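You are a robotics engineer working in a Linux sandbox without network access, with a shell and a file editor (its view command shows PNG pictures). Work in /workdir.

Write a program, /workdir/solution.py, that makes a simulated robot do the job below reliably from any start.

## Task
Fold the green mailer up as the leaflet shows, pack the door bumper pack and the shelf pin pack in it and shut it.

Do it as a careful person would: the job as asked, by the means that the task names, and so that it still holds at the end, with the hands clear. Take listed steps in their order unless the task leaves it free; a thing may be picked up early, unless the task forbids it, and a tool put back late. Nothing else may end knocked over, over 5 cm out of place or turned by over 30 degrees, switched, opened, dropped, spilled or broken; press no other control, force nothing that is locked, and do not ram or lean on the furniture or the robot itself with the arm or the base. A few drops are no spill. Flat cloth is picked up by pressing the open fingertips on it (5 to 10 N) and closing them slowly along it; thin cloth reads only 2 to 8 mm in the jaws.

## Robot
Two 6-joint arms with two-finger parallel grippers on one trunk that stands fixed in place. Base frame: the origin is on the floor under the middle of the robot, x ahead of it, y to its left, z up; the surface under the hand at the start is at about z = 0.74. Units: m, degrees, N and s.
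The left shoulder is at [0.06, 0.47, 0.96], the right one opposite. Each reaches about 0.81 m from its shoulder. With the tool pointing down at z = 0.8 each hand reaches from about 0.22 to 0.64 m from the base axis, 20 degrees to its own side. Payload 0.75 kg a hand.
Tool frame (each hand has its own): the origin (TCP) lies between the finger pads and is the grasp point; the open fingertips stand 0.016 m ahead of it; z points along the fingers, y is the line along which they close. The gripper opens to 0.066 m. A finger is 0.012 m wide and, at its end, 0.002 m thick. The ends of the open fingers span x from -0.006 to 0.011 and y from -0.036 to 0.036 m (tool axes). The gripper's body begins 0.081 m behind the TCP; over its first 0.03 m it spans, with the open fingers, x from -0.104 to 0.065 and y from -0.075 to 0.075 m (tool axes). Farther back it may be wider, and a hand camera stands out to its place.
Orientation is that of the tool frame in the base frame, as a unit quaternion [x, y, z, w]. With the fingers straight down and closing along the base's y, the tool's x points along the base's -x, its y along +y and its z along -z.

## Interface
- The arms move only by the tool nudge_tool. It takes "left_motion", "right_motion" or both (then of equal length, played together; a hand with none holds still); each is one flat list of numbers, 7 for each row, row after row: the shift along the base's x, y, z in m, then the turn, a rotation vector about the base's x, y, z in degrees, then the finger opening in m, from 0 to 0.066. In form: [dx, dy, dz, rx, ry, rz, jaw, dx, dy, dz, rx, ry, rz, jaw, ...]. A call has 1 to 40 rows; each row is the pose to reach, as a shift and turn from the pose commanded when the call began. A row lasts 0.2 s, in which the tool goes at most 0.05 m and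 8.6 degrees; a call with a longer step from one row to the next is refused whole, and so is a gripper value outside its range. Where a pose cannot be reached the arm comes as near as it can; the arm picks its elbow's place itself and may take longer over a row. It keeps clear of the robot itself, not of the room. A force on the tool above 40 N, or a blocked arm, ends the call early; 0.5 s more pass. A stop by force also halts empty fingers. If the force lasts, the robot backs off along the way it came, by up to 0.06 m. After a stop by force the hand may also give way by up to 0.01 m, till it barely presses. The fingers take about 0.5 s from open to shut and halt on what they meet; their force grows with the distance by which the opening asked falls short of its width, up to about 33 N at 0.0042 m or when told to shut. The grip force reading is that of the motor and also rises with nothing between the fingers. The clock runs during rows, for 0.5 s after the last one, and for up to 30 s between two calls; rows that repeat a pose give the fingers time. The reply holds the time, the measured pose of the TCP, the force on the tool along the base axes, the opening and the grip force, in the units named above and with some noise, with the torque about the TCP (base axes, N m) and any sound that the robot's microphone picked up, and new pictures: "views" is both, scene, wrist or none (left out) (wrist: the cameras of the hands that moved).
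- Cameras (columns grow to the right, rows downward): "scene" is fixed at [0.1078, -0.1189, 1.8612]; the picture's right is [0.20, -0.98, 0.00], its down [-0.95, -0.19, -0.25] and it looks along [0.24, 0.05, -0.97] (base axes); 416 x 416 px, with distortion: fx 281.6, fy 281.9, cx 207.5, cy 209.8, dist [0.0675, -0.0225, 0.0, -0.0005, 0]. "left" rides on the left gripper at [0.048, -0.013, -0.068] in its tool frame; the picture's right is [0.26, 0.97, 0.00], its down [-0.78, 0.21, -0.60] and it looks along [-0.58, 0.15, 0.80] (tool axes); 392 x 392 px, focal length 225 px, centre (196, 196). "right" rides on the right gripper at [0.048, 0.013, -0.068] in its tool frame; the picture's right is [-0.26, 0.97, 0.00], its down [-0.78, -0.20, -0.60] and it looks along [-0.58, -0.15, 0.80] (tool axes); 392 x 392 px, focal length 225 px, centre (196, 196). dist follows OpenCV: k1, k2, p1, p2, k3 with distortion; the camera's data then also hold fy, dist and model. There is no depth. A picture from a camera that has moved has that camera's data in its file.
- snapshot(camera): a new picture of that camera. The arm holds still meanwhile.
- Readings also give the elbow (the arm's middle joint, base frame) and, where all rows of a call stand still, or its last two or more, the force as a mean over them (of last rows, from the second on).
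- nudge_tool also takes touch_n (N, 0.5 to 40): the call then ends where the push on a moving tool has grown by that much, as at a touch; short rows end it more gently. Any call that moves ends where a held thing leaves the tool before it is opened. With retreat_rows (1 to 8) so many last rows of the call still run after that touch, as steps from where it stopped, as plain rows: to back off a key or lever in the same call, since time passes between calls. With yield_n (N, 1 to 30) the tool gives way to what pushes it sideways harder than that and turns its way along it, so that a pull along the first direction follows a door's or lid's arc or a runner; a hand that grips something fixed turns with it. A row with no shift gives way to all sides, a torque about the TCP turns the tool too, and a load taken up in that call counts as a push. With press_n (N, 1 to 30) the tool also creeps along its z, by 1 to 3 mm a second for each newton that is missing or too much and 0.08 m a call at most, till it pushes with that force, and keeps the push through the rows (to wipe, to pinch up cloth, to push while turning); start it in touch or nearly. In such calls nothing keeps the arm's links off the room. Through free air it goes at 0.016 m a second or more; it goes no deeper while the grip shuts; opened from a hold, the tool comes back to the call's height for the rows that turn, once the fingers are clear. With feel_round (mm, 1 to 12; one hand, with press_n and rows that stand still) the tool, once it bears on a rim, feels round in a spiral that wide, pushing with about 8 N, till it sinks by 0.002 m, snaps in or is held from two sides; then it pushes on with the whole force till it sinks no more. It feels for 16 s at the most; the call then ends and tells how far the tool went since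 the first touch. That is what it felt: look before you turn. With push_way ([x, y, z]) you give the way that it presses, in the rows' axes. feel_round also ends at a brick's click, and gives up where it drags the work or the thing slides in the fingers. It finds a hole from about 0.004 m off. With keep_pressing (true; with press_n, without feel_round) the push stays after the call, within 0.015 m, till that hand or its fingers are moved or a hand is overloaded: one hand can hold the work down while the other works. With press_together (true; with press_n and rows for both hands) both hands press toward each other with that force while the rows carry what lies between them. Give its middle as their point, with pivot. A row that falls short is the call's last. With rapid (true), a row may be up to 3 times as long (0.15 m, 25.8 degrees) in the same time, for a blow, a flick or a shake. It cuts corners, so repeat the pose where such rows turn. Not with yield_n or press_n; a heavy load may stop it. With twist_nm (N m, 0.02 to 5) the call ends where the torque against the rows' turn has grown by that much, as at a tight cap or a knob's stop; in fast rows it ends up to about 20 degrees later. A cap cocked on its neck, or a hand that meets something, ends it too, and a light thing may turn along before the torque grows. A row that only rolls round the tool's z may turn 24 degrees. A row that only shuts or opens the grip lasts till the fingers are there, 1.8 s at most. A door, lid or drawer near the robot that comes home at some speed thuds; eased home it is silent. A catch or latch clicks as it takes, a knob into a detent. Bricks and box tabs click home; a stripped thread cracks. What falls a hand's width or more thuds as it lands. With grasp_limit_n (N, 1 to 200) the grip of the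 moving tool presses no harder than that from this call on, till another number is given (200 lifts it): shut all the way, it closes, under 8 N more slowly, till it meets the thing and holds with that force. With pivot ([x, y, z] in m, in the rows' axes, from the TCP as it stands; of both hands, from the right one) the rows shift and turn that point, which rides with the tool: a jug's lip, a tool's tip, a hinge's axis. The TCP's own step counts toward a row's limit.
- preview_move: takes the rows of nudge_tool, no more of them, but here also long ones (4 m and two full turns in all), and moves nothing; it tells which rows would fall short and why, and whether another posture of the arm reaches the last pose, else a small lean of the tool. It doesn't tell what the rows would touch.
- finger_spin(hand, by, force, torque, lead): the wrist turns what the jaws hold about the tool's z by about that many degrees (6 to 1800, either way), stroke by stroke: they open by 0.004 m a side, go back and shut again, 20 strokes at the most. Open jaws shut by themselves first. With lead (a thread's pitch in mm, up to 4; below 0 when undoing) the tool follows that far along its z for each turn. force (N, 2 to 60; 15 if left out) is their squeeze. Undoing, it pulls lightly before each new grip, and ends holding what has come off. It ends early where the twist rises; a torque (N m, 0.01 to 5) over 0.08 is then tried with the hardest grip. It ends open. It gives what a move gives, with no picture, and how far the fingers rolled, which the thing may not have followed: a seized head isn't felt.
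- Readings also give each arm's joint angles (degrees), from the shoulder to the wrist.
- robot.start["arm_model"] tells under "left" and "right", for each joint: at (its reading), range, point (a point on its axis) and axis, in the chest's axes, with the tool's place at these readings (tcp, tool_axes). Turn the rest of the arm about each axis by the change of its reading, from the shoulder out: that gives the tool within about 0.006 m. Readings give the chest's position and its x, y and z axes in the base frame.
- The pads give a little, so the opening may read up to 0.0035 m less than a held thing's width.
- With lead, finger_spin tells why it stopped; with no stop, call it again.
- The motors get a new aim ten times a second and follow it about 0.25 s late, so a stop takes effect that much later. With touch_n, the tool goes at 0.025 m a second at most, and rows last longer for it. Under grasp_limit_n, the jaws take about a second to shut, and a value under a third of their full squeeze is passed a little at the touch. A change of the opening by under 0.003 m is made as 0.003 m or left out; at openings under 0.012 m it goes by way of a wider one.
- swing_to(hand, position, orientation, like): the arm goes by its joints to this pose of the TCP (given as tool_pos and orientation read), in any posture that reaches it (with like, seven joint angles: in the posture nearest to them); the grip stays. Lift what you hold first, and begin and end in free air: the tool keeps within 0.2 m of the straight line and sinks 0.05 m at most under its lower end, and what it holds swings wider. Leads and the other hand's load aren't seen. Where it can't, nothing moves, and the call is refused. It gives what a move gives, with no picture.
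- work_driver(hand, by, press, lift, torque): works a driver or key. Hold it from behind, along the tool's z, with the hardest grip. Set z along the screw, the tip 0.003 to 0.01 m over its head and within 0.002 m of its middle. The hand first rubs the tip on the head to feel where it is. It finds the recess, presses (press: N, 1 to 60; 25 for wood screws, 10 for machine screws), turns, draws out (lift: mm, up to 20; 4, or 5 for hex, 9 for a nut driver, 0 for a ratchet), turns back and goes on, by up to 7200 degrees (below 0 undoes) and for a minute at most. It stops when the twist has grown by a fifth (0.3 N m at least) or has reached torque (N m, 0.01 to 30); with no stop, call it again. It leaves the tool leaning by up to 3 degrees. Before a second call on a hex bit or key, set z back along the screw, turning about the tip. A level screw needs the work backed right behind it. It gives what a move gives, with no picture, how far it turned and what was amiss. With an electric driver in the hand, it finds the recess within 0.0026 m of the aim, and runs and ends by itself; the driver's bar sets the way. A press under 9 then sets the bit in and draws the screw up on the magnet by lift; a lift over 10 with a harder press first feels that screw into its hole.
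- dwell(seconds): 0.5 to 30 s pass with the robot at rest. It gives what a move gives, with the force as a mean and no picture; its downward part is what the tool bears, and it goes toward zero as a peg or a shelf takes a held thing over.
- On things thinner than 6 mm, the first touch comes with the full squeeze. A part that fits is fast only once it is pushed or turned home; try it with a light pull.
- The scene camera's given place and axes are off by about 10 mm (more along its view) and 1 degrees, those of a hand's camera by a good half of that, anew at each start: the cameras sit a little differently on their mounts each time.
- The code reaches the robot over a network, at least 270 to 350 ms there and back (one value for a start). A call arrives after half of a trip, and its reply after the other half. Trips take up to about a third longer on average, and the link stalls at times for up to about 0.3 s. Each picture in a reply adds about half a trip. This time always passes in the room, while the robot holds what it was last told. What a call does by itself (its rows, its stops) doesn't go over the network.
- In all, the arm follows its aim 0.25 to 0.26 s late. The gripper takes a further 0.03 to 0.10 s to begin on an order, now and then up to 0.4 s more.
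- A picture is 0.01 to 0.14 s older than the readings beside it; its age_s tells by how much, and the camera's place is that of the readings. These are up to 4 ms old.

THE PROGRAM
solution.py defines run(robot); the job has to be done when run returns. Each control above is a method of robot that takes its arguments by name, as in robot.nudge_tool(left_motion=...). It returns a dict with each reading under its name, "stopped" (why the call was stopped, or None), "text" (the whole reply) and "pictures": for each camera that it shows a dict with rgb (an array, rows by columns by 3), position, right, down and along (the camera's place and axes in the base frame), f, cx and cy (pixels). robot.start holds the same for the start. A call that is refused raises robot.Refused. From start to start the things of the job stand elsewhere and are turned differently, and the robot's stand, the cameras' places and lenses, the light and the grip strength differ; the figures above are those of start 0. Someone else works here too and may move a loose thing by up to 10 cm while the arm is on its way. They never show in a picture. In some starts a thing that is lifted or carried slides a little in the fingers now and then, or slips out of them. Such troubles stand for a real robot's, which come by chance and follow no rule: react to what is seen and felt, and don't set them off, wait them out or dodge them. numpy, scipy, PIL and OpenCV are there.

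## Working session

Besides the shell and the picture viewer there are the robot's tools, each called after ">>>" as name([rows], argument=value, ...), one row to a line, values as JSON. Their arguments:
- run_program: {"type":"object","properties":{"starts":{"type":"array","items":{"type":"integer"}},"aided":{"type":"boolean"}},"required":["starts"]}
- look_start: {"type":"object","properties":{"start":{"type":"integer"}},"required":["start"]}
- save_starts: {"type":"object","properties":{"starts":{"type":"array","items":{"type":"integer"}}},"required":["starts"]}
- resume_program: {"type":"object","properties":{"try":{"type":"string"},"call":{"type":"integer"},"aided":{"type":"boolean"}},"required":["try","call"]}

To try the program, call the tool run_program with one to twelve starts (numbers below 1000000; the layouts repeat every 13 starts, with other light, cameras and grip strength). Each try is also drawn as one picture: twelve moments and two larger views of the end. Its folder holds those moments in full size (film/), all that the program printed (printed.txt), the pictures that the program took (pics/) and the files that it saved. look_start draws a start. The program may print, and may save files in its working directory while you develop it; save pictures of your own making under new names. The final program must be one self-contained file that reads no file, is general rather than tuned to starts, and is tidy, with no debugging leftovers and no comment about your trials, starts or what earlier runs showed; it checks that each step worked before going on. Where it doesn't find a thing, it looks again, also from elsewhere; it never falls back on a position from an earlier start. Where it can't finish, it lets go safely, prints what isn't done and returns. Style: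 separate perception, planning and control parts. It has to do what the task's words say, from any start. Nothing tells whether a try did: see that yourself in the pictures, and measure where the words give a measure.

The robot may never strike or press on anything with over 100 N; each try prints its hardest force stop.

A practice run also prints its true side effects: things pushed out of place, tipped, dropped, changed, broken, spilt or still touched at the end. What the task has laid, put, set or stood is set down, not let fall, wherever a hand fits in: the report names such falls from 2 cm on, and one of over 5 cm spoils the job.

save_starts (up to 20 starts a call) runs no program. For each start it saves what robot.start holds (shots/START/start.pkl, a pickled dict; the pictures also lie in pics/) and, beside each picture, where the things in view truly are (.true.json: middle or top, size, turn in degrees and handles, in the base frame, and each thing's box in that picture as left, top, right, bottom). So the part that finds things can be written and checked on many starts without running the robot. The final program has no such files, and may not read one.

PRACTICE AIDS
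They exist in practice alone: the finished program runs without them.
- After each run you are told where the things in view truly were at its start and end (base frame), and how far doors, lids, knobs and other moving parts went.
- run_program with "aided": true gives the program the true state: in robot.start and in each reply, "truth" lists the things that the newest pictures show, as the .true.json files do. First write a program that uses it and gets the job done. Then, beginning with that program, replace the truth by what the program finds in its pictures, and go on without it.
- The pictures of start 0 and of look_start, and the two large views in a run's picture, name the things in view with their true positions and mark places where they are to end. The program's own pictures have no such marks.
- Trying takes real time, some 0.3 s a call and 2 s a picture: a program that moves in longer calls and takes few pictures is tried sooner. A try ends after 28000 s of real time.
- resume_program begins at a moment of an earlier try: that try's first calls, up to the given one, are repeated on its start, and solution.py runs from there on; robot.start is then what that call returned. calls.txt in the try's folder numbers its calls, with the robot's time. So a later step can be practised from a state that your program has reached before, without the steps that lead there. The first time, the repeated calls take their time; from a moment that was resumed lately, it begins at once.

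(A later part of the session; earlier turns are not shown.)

```bash
cd /workdir; wc -l src/*; cat dev/build.py
```

```text
   69 src/a_head.py
   91 src/b_arm.py
  133 src/c_mailer.py
  259 src/d_see.py
  189 src/e_plan.py
  193 src/f_ctl.py
  248 src/g_job.py
 1182 total
# build.py FIRST LAST [run folder with checkpoint] [true] [x=extra.py]
import sys,glob,pickle,zlib,base64
a=sys.argv[1:]; first,last=int(a[0]),int(a[1]); run=next((x for x in a[2:] if x[0].isdigit()),None); ck=None
if run:
    run=glob.glob('/workdir/runs/%s*'%run)[0]; raw=pickle.load(open(run+'/ck.pkl','rb'))[next((x for x in a[2:] if x[0]=='c' and x[1:].isdigit()),first)]; ck=base64.b64encode(zlib.compress(raw)).decode(); print('resume',run.split('/')[-1],'call',pickle.loads(raw)['n'])
src=''.join(open(f).read() for f in sorted(glob.glob('/workdir/src/[a-g]_*.py')))
ex=''.join(open(x[2:]).read() for x in a if x.startswith('x='))
open('/workdir/solution.py','w').write(src+'\nFIRST, LAST, TRUE_EYES, CHECKPOINT = %r\n'%((first,last,'true' in a,ck),)+open('/workdir/dev/h.py').read()+ex)
```

```bash
cd /workdir; cat src/a_head.py src/b_arm.py src/c_mailer.py
```

```text
"""Folds the green mailer, packs the two packs in it and shuts it.

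Lengths are in mm, angles of card and tool in degrees, joint angles in radians.
The parts: geometry, perception, planning, control, and the job itself.
"""
from itertools import product

import cv2
import numpy as np
from scipy.ndimage import map_coordinates
from scipy.optimize import least_squares
from scipy.spatial.transform import Rotation

HANDS = ('left', 'right')
SIDE = {'left': -1.0, 'right': 1.0}
OTHER = {'left': 'right', 'right': 'left'}
TABLE = 740.0
X, Y, Z = np.eye(3)


class Trouble(Exception):
    """A step did not go as planned."""


# ======================================================================= geometry

def sind(angle):
    return np.sin(np.radians(angle))


def cosd(angle):
    return np.cos(np.radians(angle))


def wrap(angle, period=360.0):
    return (angle + period / 2) % period - period / 2


def unit(vector):
    vector = np.asarray(vector, float)
    return vector / np.linalg.norm(vector, axis=-1, keepdims=True)


def turn(vector):
    """Rotation matrix of a rotation vector in radians."""
    angle = float(np.sqrt(np.dot(vector, vector)))
    if angle < 1e-12:
        return np.eye(3)
    x, y, z = np.asarray(vector) / angle
    cross = np.array([[0, -z, y], [z, 0, -x], [-y, x, 0]])
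    return np.eye(3) + np.sin(angle) * cross + (1 - np.cos(angle)) * cross @ cross


def about(axis, angle):
    return turn(np.radians(angle) * np.asarray(axis, float))


def turn_between(start, end):
    """Rotation vector (radians, base axes) that takes one orientation to the other."""
    return Rotation.from_matrix(end @ start.T).as_rotvec()


def tool_axes(along, camera_side):
    """Tool orientation with the fingers along one direction and the camera toward another."""
    z = unit(along)
    x = unit(camera_side - z * np.dot(camera_side, z))
    return np.c_[x, np.cross(z, x), z]


SHOULDER = {'left': np.array([60.0, 470.0, 960.0]), 'right': np.array([60.0, -470.0, 960.0])}
UPPER_ARM, FOREARM, WRIST_TO_TCP, TCP_TO_TIP = np.array([60.0, 0.0, 300.0]), 300.0, 199.4, 16.0
JOINT_LOW = np.radians([-170, -100, 6, -165, 8, -170])
JOINT_HIGH = np.radians([170, 67, 172, 165, 120, 170])
OPEN = 66.0


def arm_links(hand, q):
    """Joint axes, elbow, wrist and tool orientation at these joint angles."""
    side = SIDE[hand]
    axes = turn(side * q[0] * Z) @ turn(q[1] * Y)
    pitch = axes[:, 1]
    elbow = SHOULDER[hand] + axes @ UPPER_ARM
    axes = axes @ turn(q[2] * Y)
    forearm = axes[:, 2]
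    axes = axes @ turn(side * q[3] * Z) @ turn(q[4] * Y)
    joints = np.array([side * Z, pitch, pitch, side * forearm, axes[:, 1], side * axes[:, 2]])
    return joints, elbow, elbow + FOREARM * forearm, axes @ turn(side * q[5] * Z)


def forward(hand, q):
    """Place of the TCP and orientation of the tool."""
    _, _, wrist, axes = arm_links(hand, q)
    return wrist + WRIST_TO_TCP * axes[:, 2], axes


def inverse(hand, tcp, axes, near=None):
    """Joint angles for a TCP pose (wrist bent forward, or nearest to `near`); None if too far."""
    side = SIDE[hand]
    wrist = tcp - WRIST_TO_TCP * axes[:, 2] - SHOULDER[hand]
    upper, crank = np.linalg.norm(UPPER_ARM), np.arctan2(UPPER_ARM[0], UPPER_ARM[2])
    cosine = (wrist @ wrist - upper ** 2 - FOREARM ** 2) / (2 * upper * FOREARM)
    if abs(cosine) >= 1:
        return None
    waist, bend = np.arctan2(wrist[1], wrist[0]), np.arccos(cosine)
    lift = (np.arctan2(np.hypot(*wrist[:2]), wrist[2]) - crank
            - np.arctan2(FOREARM * np.sin(bend), upper + FOREARM * cosine))
    rest = (turn(waist * Z) @ turn((lift + bend + crank) * Y)).T @ axes
    choices = [np.array([side * waist, lift, bend + crank,
                         side * np.arctan2(way * rest[1, 2], way * rest[0, 2]),
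                         way * np.arccos(np.clip(rest[2, 2], -1, 1)),
                         side * np.arctan2(way * rest[2, 1], -way * rest[2, 0])]) for way in (1, -1)]
    return choices[0] if near is None else min(choices, key=lambda q: np.abs(q - near).sum())


def jacobian(hand, q, point):
    """Motion of a point on the tool (3 rows) and turn of the tool (3 rows) by each joint."""
    joints, elbow, wrist, _ = arm_links(hand, q)
    pivots = np.array([SHOULDER[hand], SHOULDER[hand], elbow, wrist, wrist, wrist])
    return np.c_[np.cross(joints, point - pivots), joints].T


def weight_sag(hand, q):
    """How far the arm's own weight turns each soft joint."""
    joints, elbow, wrist, axes = arm_links(hand, q)
    upper, fore, along, across = (-np.cross(joints, lever)[:, 2] for lever in (
        (elbow - SHOULDER[hand]) / 1000, (wrist - elbow) / 1000, axes[:, 2], axes[:, 0]))
    return np.radians([0, 3.9 * upper[1] + fore[1] + 0.42 * along[1], 1.7 * fore[2] + 0.03 * along[2],
                       0.48 * along[3], 0.53 * along[4], -0.28 * across[5]])


def read_joints(reply, hand):
    """Joint angles of a reply, refined by the finer reading of the tool's place."""
    q = np.radians(np.delete(reply[hand + '_joint angles'], 2))
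    tcp = 1000 * np.array(reply[hand + '_tool_pos'])
    slope = jacobian(hand, q, tcp)[:3]
    return q + slope.T @ np.linalg.solve(slope @ slope.T + 2e3 * np.eye(3), tcp - forward(hand, q)[0])


class Calibration:
    """How one arm and its camera truly stand, against what the readings say."""

    def __init__(self, hand, values=None):
        self.hand = hand
        self.values = np.zeros(15) if values is None else values
        self.joints, self.base = np.radians(self.values[:6]), self.values[6:9]
        self.mount, self.tilt = self.values[9:12], np.radians(self.values[12:])

    def tip(self, q):
        """True place of the point between the fingertips, and true tool orientation."""
        tcp, axes = forward(self.hand, q + self.joints)
        return tcp + self.base + TCP_TO_TIP * axes[:, 2], axes

    def joints_for(self, tip, axes):
        """Joint readings at which the fingertips truly stand so; None if out of reach."""
        q = inverse(self.hand, tip - TCP_TO_TIP * axes[:, 2] - self.base, axes)
        if q is None or (q - self.joints < JOINT_LOW).any() or (q - self.joints > JOINT_HIGH).any():
            return None
        return q - self.joints


CARD = 3.0


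class Panel:
    """A panel of the blank: it hangs on `parent` at `crease` mm from the blank's middle, toward `out`.

    Its outline is given as (distance from the crease, place along the crease).
    """

    def __init__(self, parent, out, crease, outline):
        self.parent, self.out, self.crease = parent, out, crease
        self.along = Y if out[0] else X
        self.outline = np.array(outline, float)
        self.width = np.ptp(self.outline[self.outline[:, 0] == self.outline[:, 0].min(), 1])
        self.flat = (crease + self.outline[:, :1]) * out + self.outline[:, 1:] * self.along

    def cut_sides(self, panels):
        """The sides of the outline that are cut edges rather than creases, as pairs of corner numbers."""
        creases = [p for p in panels.values() if p.parent and self in (p, panels[p.parent])]
        sides = [(i - 1, i) for i in range(len(self.flat))]
        return np.array([side for side in sides if not any(
            np.abs(self.flat[list(side)] @ p.out - p.crease).max() < 1 for p in creases)], int).reshape(-1, 2)


def mirrored(half):
    return half + [(out, -along) for out, along in half[::-1]]


def blank():
    panels = {
        'base': Panel(None, Y, 0.0, mirrored([(-64, 103.2), (64, 103.2)])),
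        'front': Panel('base', -Y, 64.0, mirrored([(0, 100), (62.6, 100), (62.6, 10), (55.5, 7), (52.6, 0.1)])),
        'back': Panel('base', Y, 64.0, mirrored([(0, 100), (62.8, 100)])),
        'lid': Panel('back', Y, 126.8, mirrored([(0, 92), (125.1, 92)])),
        'tuck': Panel('lid', Y, 251.9, mirrored([(0, 87), (37, 87), (45, 84.7), (53, 77.5), (55.8, 68)]))}
    ear = [(0, 67.9), (57.6, 67.9), (60.4, 71), (60.4, 109), (35.1, 122.6), (0, 124.9)]
    wing = [(0, 130), (11, 132), (18, 136), (28, 144.5), (38, 156.5), (54.3, 181), (54.3, 225.5), (0, 244.6)]
    for hand in HANDS:
        out = SIDE[hand] * X
        panels.update({
            hand + ' front ear': Panel('front', out, 99.9, [(a, -b) for a, b in ear]),
            hand + ' back ear': Panel('back', out, 99.9, ear),
            hand + ' outer': Panel('base', out, 103.2, mirrored([(0, 65.3), (63.2, 65.3)])),
            hand + ' top': Panel(hand + ' outer', out, 166.4, mirrored([(0, 61.2), (6.7, 61.2)])),
            hand + ' inner': Panel(hand + ' top', out, 173.1, mirrored([(0, 61.2), (60.9, 58)])),
            hand + ' wing': Panel('lid', out, 92.0, wing)})
    return panels


PANELS = blank()
CREASES = tuple(PANELS)[1:]
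CUT_SIDES = {name: panel.cut_sides(PANELS) for name, panel in PANELS.items()}
SLOTS = [np.array([(95, 21, 0), (99.3, 21, 0), (99.3, 47.5, 0), (95, 47.5, 0)]) * (u, v, 0)
         for u in (-1, 1) for v in (-1, 1)]


class Frame:
    """Where a panel is: its crease, the ways out from and along the crease, its inner face's normal."""

    def __init__(self, origin, out, along, normal):
        self.origin, self.out, self.along, self.normal = origin, out, along, normal

    def way(self, out=0.0, along=0.0, normal=0.0):
        return out * self.out + along * self.along + normal * self.normal

    def at(self, out=0.0, along=0.0, normal=0.0):
        return self.origin + self.way(out, along, normal)

    def bent(self, angle):
        """The same frame, folded about its crease by so much more."""
        return Frame(self.origin, self.way(cosd(angle), 0, sind(angle)), self.along,
                     self.way(-sind(angle), 0, cosd(angle)))


class Mailer:
    """The mailer's place on the table and the angle of each crease (0 is flat)."""

    def __init__(self, x, y, yaw, angles=None):
        self.x, self.y, self.yaw = x, y, yaw
        self.angles = dict.fromkeys(CREASES, 0.0)
        self.angles.update(angles or {})
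        self.right, self.back, _ = about(Z, yaw).T
        self.poses = {'base': (np.c_[self.right, self.back, Z], self.at(up=CARD / 2))}

    def __getitem__(self, crease):
        return self.angles[crease]

    def folded(self, angles):
        return Mailer(self.x, self.y, self.yaw, {**self.angles, **angles})

    def placed(self, x, y, yaw):
        return Mailer(x, y, yaw, self.angles)

    def way(self, right=0.0, back=0.0, up=0.0):
        return right * self.right + back * self.back + up * Z

    def at(self, right=0.0, back=0.0, up=0.0):
        """A point given from the middle of the base and the table's top."""
        return np.array([self.x, self.y, TABLE]) + self.way(right, back, up)

    def pose(self, name):
        """Rotation and shift that take a panel from the flat blank's axes to its place."""
        if name not in self.poses:
            panel = PANELS[name]
            axes, shift = self.pose(panel.parent)
            bent = axes @ about([panel.out[1], -panel.out[0], 0], self.angles[name])
            self.poses[name] = bent, shift + (axes - bent) @ panel.out * panel.crease
        return self.poses[name]

    def frame(self, name, angle=None):
        """A panel's frame, as it stands or with its own crease at the given angle."""
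        panel, (axes, shift) = PANELS[name], self.pose(name)
        frame = Frame(shift + axes @ panel.out * panel.crease, axes @ panel.out, axes @ panel.along, axes[:, 2])
        return frame if angle is None else frame.bent(angle - self.angles[name])

    def corners(self, name):
        axes, shift = self.pose(name)
        return PANELS[name].flat @ axes.T + shift


class Pack:
    """One of the two packs, lying flat."""

    SIZES = {'door bumper pack': np.array([90.0, 50.0, 18.0]), 'shelf pin pack': np.array([75.0, 45.0, 18.0])}

    def __init__(self, name, x, y, yaw, floor=TABLE):
        self.name, self.size, self.foot, self.yaw = name, self.SIZES[name], np.array([x, y, floor]), yaw

    def corners(self):
        unit_box = np.array([(x, y, z) for x in (-0.5, 0.5) for y in (-0.5, 0.5) for z in (0, 1)])
        return (unit_box * self.size) @ about(Z, self.yaw).T + self.foot
```

```bash
cd /workdir; cat src/d_see.py
```

```text
# ======================================================================= perception

NOTHING, INSIDE, OUTSIDE = (0, 0), (255, 0), (255, 255)


def square(size):
    return np.ones((size, size), np.uint8)


class Camera:
    """A pinhole camera: its place, its axes (right, down, along) as columns, and its lens."""

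    def __init__(self, place, axes, focal, centre):
        self.place, self.axes, self.focal, self.centre = place, axes, focal, centre

    def moved(self, pivot, rotation, shift):
        return Camera(pivot + rotation @ (self.place - pivot) + shift, rotation @ self.axes, self.focal, self.centre)

    def pixels(self, points):
        """Picture coordinates, counted from the picture's corner."""
        local = (points - self.place) @ self.axes
        return local[..., :2] / np.maximum(local[..., 2:], 1.0) * self.focal + self.centre

    def on_level(self, pixels, height):
        rays = np.c_[(pixels - self.centre) / self.focal, np.ones(len(pixels))] @ self.axes.T
        return self.place + rays * (height - self.place[2]) / np.minimum(rays[:, 2:], -1e-3)

    def fill(self, canvas, points, colour):
        """Paints the convex figure that these points span; what is too near is cut off."""
        depth = (points - self.place) @ self.axes[:, 2] - 10
        if depth.min() < 0:
            near, far = depth < 0, depth >= 0
            share = depth[far, None] / (depth[far, None] - depth[near])
            cuts = points[far, None] + share[..., None] * (points[near] - points[far, None])
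            points = np.r_[points[far], cuts.reshape(-1, 3)]
        if len(points) > 2:
            spots = self.pixels(points) * len(canvas) / (2 * self.centre[1]) - 0.5
            cv2.fillConvexPoly(canvas, cv2.convexHull(np.round(16 * spots).astype(np.int32)), colour, shift=4)


class View:
    """A picture of a hand's camera, sorted into card, packs and the robot's own dark parts."""

    def __init__(self, picture, hand, q):
        self.hand, self.q = hand, q
        axes = Rotation.from_matrix(np.c_[picture['right'], picture['down'], picture['along']]).as_matrix()
        self.as_read = Camera(1000 * np.array(picture['position']), axes, picture['f'],
                              np.array([picture['cx'], picture['cy']], float))
        red, green, blue = np.moveaxis(np.log(picture['rgb'].astype(np.float32) + 6), 2, 0)
        tint = green - np.maximum(red, blue)
        smooth, light = cv2.GaussianBlur(tint, (0, 0), 1.2), np.maximum(red, green)
        bright = light > np.percentile(light, 95) - 0.75
        card = np.percentile(np.r_[smooth[bright & (smooth > 0.15)], [0.25] * 200], 35)
        table = np.median(np.r_[smooth[bright & (smooth < 0.05)], [-0.07] * 200])
        pale = np.percentile(np.r_[light[smooth > 0.15], [np.percentile(light, 95) - 0.3] * 200], 85)
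        greenness = np.clip(((tint - table) / (card - table) - 0.2) / 0.6, 0, 1)
        darkness = np.clip((pale - light - 0.35) / 0.3, 0, 1) * greenness
        robot = ((light < pale - 0.3) & (smooth < 0.75 * card)).astype(np.uint8)
        self.clear = 1 - cv2.dilate(cv2.morphologyEx(robot, cv2.MORPH_OPEN, square(5)), square(7)).astype(np.float32)
        self.card = np.dstack([greenness, darkness]).astype(np.float32)
        warmth = cv2.GaussianBlur(np.minimum(red, green) - blue, (0, 0), 0.8)
        wood = np.median(np.r_[warmth[bright & (smooth < 0.05)], [0.2] * 200])
        self.packs = {'door bumper pack': (warmth < min(wood, 0.2) - 0.5) & (blue > green),
                      'shelf pin pack': (warmth > wood + 0.45) & (np.abs(red - green - 0.05 + table) < 0.2)}

    def camera(self, calibration):
        """The camera where it truly was."""
        (tcp, axes), (tip, true_axes) = forward(self.hand, self.q), calibration.tip(self.q)
        camera = self.as_read.moved(tcp, true_axes @ axes.T, tip - TCP_TO_TIP * true_axes[:, 2] - tcp)
        return camera.moved(camera.place, turn(true_axes @ calibration.tilt), true_axes @ calibration.mount)


def far_to_near(corners, normals, eye):
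    """An order of the panels in which none hides a later one."""
    middles = np.array([points.mean(0) for points in corners])
    toward = normals * np.sign(((eye - middles) * normals).sum(1))[:, None]
    heights = [points @ toward.T - (middles * toward).sum(1) for points in corners]
    lowest, highest = np.array([h.min(0) for h in heights]), np.array([h.max(0) for h in heights])
    hides, left, order = np.minimum(-lowest.T, highest), list(range(len(corners))), []
    while left:
        order.append(left.pop(int(np.maximum(hides[np.ix_(left, left)] - 1, 0).sum(1).argmin())))
    return order


def paint_mailer(canvas, camera, mailer):
    """Paints the mailer as the camera should see it."""
    names = list(PANELS)
    corners = [mailer.corners(name) for name in names]
    normals = np.array([mailer.pose(name)[0][:, 2] for name in names])
    for i in far_to_near(corners, normals, camera.place):
        name, points = names[i], corners[i]
        inside = (camera.place - points[0]) @ normals[i] > 0
        lift = normals[i] * (CARD if inside else -CARD) / 2
        if len(CUT_SIDES[name]):
            rim = points[CUT_SIDES[name]]
            facing = np.cross(rim[:, 1] - rim[:, 0], normals[i])
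            facing *= np.sign(((rim[:, 0] - points.mean(0)) * facing).sum(1))[:, None]
            for side in rim[((camera.place - rim[:, 0]) * facing).sum(1) > 0]:
                camera.fill(canvas, np.r_[side + lift, side - lift], NOTHING)
        camera.fill(canvas, points + lift, INSIDE if inside else OUTSIDE)
        for slot in SLOTS if name == 'base' else ():
            camera.fill(canvas, slot @ mailer.pose(name)[0].T + mailer.pose(name)[1] + lift, NOTHING)


class Match:
    """Compares what was seen in some pictures with paintings of a model that has a few numbers free."""

    def __init__(self, seen, weights, paint):
        self.seen, self.weights, self.paint = seen, weights, paint
        self.shrunk = {}

    def gap(self, values, shrink, blur):
        """Blurred difference between painting and pictures, at a `shrink`th of their size."""
        size = len(self.seen[0]) // shrink
        small = lambda image: cv2.resize(image, (size, size), interpolation=cv2.INTER_AREA)
        if shrink not in self.shrunk:
            self.shrunk[shrink] = [(small(s * w), small(w)) for s, w in zip(self.seen, self.weights)]
        gaps = []
        for i, (seen, weight) in enumerate(self.shrunk[shrink]):
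            canvas = np.zeros((3 * size, 3 * size, 2), np.uint8)
            self.paint(canvas, i, values)
            gaps.append(cv2.GaussianBlur(small(canvas) * weight / 255 - seen, (0, 0), blur).ravel())
        return np.concatenate(gaps) * shrink

    def cost(self, values):
        return float(np.abs(self.gap(values, 2, 0.8)).sum())

    def refine(self, values, steps, spread, stages=((4, 2.0), (2, 1.5), (2, 0.8), (1, 1.0))):
        """Gauss-Newton from coarse to fine. `steps` move an edge by a pixel or so; `spread` is how far each
        number may lie from its first value. Gives the numbers and how much the pictures tell about them."""
        first, values, prior = np.array(values, float), np.array(values, float), np.diag(np.asarray(spread) ** -2.0)
        for shrink, blur in stages:
            reach = np.asarray(steps) * shrink * blur
            slopes = np.array([self.gap(values + e, shrink, blur) - self.gap(values - e, shrink, blur)
                               for e in np.diag(reach)]) / (2 * reach[:, None]).astype(np.float32)
            told, gap = slopes @ slopes.T / 4, self.gap(values, shrink, blur)
            for _ in range(6):
                change = -np.linalg.solve(told + prior, slopes @ gap / 4 + prior @ (values - first))
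                change /= max(1, np.abs(change / reach).max() / 2.5)
                trial = self.gap(values + change, shrink, blur)
                if trial @ trial > gap @ gap:
                    break
                values, gap = values + change, trial
                if np.abs(change / reach).max() < 0.05:
                    break
        return values, told


def card_match(views, paint, outside=0.6):
    return Match([view.card for view in views],
                 [view.clear[..., None] * np.float32([1, outside]) for view in views], paint)


def find_blank(views, calibrations):
    """Rough place of the flat blank: slides and turns its outline over a plan of the table."""
    cell, corner, size = 6.0, np.array([-100.0, -600.0]), 200
    grid = np.dstack([*(corner[:, None, None] + cell * np.mgrid[:size, :size]), np.full((size, size), TABLE)])
    votes, count = np.zeros((size, size), np.float32), 0.5
    for view in views:
        camera = view.camera(calibrations[view.hand])
        spots = camera.pixels(grid).astype(np.float32)
        clear = cv2.remap(view.clear, spots, None, cv2.INTER_LINEAR)
        votes, count = votes + clear * (2 * cv2.remap(view.card[..., 0], spots, None, cv2.INTER_LINEAR) - 1), count + clear
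    best = []
    for yaw in range(-180, 180, 4):
        stencil, flat = np.zeros((111, 111), np.float32), Mailer(0, 0, yaw)
        for name in PANELS:
            cv2.fillConvexPoly(stencil, np.round(flat.corners(name)[:, 1::-1] / cell + 55).astype(np.int32), 1)
        score = cv2.filter2D(votes / count, -1, stencil, borderType=cv2.BORDER_CONSTANT) / stencil.sum()
        best.append((score.max(), *(corner + cell * np.array(np.unravel_index(score.argmax(), score.shape))), yaw))
    return Mailer(*max(best)[1:]) if max(best)[0] > 0.35 else None


def track(views, calibrations, mailer, unknown=(), drift=4.0):
    """Fits the mailer's place and its bent creases to the views. Each entry of `unknown` names creases that
    are first tried together over their whole range. Gives the mailer and the remaining doubt of each crease."""
    cameras, loose = [view.camera(calibrations[view.hand]) for view in views], [name for group in unknown for name in group]
    names = [name for name in CREASES if name in loose or mailer[name] != 0]
    model = lambda values: Mailer(*values[:3], dict(zip(names, values[3:])))
    match = card_match(views, lambda canvas, i, values: paint_mailer(canvas, cameras[i], model(values)))
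    numbers = lambda guess: np.r_[guess.x, guess.y, guess.yaw, [guess[name] for name in names]]
    steps = np.r_[1, 1, 0.4, [0.4 if name in ('back', 'lid') else 1 for name in names]]
    spread = np.r_[drift, drift, drift / 2, [20 if name in loose else 4 for name in names]]
    for stages in (((8, 2.0),) * (drift > 8) + ((4, 2.0), (4, 0.8)), ((4, 0.8), (2, 1.0), (1, 1.0))):
        for group in unknown:
            guesses = [mailer] + [mailer.folded(dict(zip(group, angles))) for angles in product(*group.values())]
            mailer = min(guesses, key=lambda guess: match.cost(numbers(guess)))
        values, told = match.refine(numbers(mailer), steps, spread, stages)
        mailer = model(values)
    doubt = np.sqrt(np.diag(np.linalg.inv(told + np.diag(spread ** -2.0))))
    return mailer, dict(zip(names, doubt[3:]))


def find_pack(name, views, calibrations, floor=TABLE):
    """The pack of that name as it lies on a level, from the views that show it best; None if none does."""
    found, (length, width, height) = [], Pack.SIZES[name]
    for view in views:
        mask = cv2.morphologyEx(view.packs[name].astype(np.uint8), cv2.MORPH_CLOSE, square(5))
        blobs = cv2.findContours(cv2.morphologyEx(mask, cv2.MORPH_OPEN, square(3)), cv2.RETR_EXTERNAL,
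                                 cv2.CHAIN_APPROX_SIMPLE)[0]
        if blobs:
            camera, blob = view.camera(calibrations[view.hand]), cv2.convexHull(max(blobs, key=cv2.contourArea))
            outline = camera.on_level(blob[:, 0] + 0.5, floor + height * 0.7)[:, :2].astype(np.float32)
            share = cv2.contourArea(outline) / (length * width)
            if 0.45 < share < 2.4 and cv2.contourArea(blob) > 150:
                seen = cv2.fillConvexPoly(np.zeros_like(view.card), blob, (1, 0))
                found.append((cv2.contourArea(blob) * min(share, 1) ** 3, cv2.minAreaRect(outline)[0], camera, seen,
                              np.maximum(view.clear, seen[..., 0])[..., None] * np.float32([1, 0])))
    if not found:
        return None
    _, middles, cameras, seen, weights = zip(*sorted(found, key=lambda item: -item[0])[:2])
    match = Match(seen, weights, lambda canvas, i, v: cameras[i].fill(canvas, Pack(name, *v, floor).corners(), INSIDE))
    start = min(((*middles[0], yaw) for yaw in range(0, 180, 12)), key=match.cost)
    return Pack(name, *match.refine(start, [1, 1, 2], [30, 30, 30])[0], floor)


class Sighting:
    """The camera's pose against the flat blank in one view, and how well that view fixes it."""

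    def __init__(self, view, calibration, mailer, rough):
        self.view, self.mailer, start = view, mailer, view.camera(calibration)
        green = np.argwhere(view.card[..., 0] * view.clear > 0.5)[::20, ::-1]
        self.pivot = np.median(start.on_level(np.r_[green, [start.centre]], TABLE), axis=0)
        placed = lambda values: start.moved(self.pivot, about(values[:3], 1), values[3:])
        match = card_match([view], lambda canvas, _, values: paint_mailer(canvas, placed(values), mailer), 0)
        stages = ((8, 2.0), (8, 1.0), (4, 1.5), (4, 0.8), (2, 1.0)) if rough else ((2, 1.0), (1, 1.0), (1, 0.8))
        values, told = match.refine(np.zeros(6), [1.2, 1.2, 0.5, 1, 1, 2.5], [3, 3, 6, 30, 30, 12], stages)
        self.camera, self.misfit = placed(values), match.cost(values) / max(len(green), 1)
        doubt = np.linalg.inv(told + 1e-4 * np.eye(6)) + np.diag([0.08, 0.08, 0.05, 0.3, 0.3, 0.3]) ** 2
        self.scale = np.linalg.cholesky(np.linalg.inv(doubt)).T

    def miss(self, calibration, mailer):
        """How far off this view is, in units of its doubt, with the arm so and the blank there."""
        camera = self.view.camera(calibration).moved(
            mailer.at(), about(Z, self.mailer.yaw - mailer.yaw), self.mailer.at() - mailer.at())
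        spin = turn_between(self.camera.axes, camera.axes)
        shift = camera.place - self.camera.moved(self.pivot, turn(spin), 0).place
        return self.scale @ np.r_[np.degrees(spin), shift]


def calibrate(views, mailer):
    """Finds the errors of both arms and cameras, and the flat blank's place, from many views of it."""
    spread = np.array([0.7, 0.5, 0.7, 2, 2, 2, 4, 4, 3, 3, 3, 3, 0.5, 0.5, 0.5])
    values = np.r_[np.zeros(30), mailer.x, mailer.y, mailer.yaw]
    unpack = lambda v: ({hand: Calibration(hand, v[15 * i:15 * i + 15]) for i, hand in enumerate(HANDS)},
                        Mailer(*v[30:]))
    for rough in (True, False):
        calibrations, mailer = unpack(values)
        sightings = [Sighting(view, calibrations[view.hand], mailer, rough) for view in views]

        def misses(v):
            arms, blank_now = unpack(v)
            return np.concatenate([s.miss(arms[s.view.hand], blank_now) for s in sightings] + [v[:30] / np.tile(spread, 2)])
        for loss in ('soft_l1', 'cauchy'):
            values = least_squares(misses, values, loss=loss, f_scale=2.0, max_nfev=25).x
    scatter = np.linalg.norm(misses(values)[:-30].reshape(-1, 6), axis=1)
    return (*unpack(values), scatter, sightings)
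```

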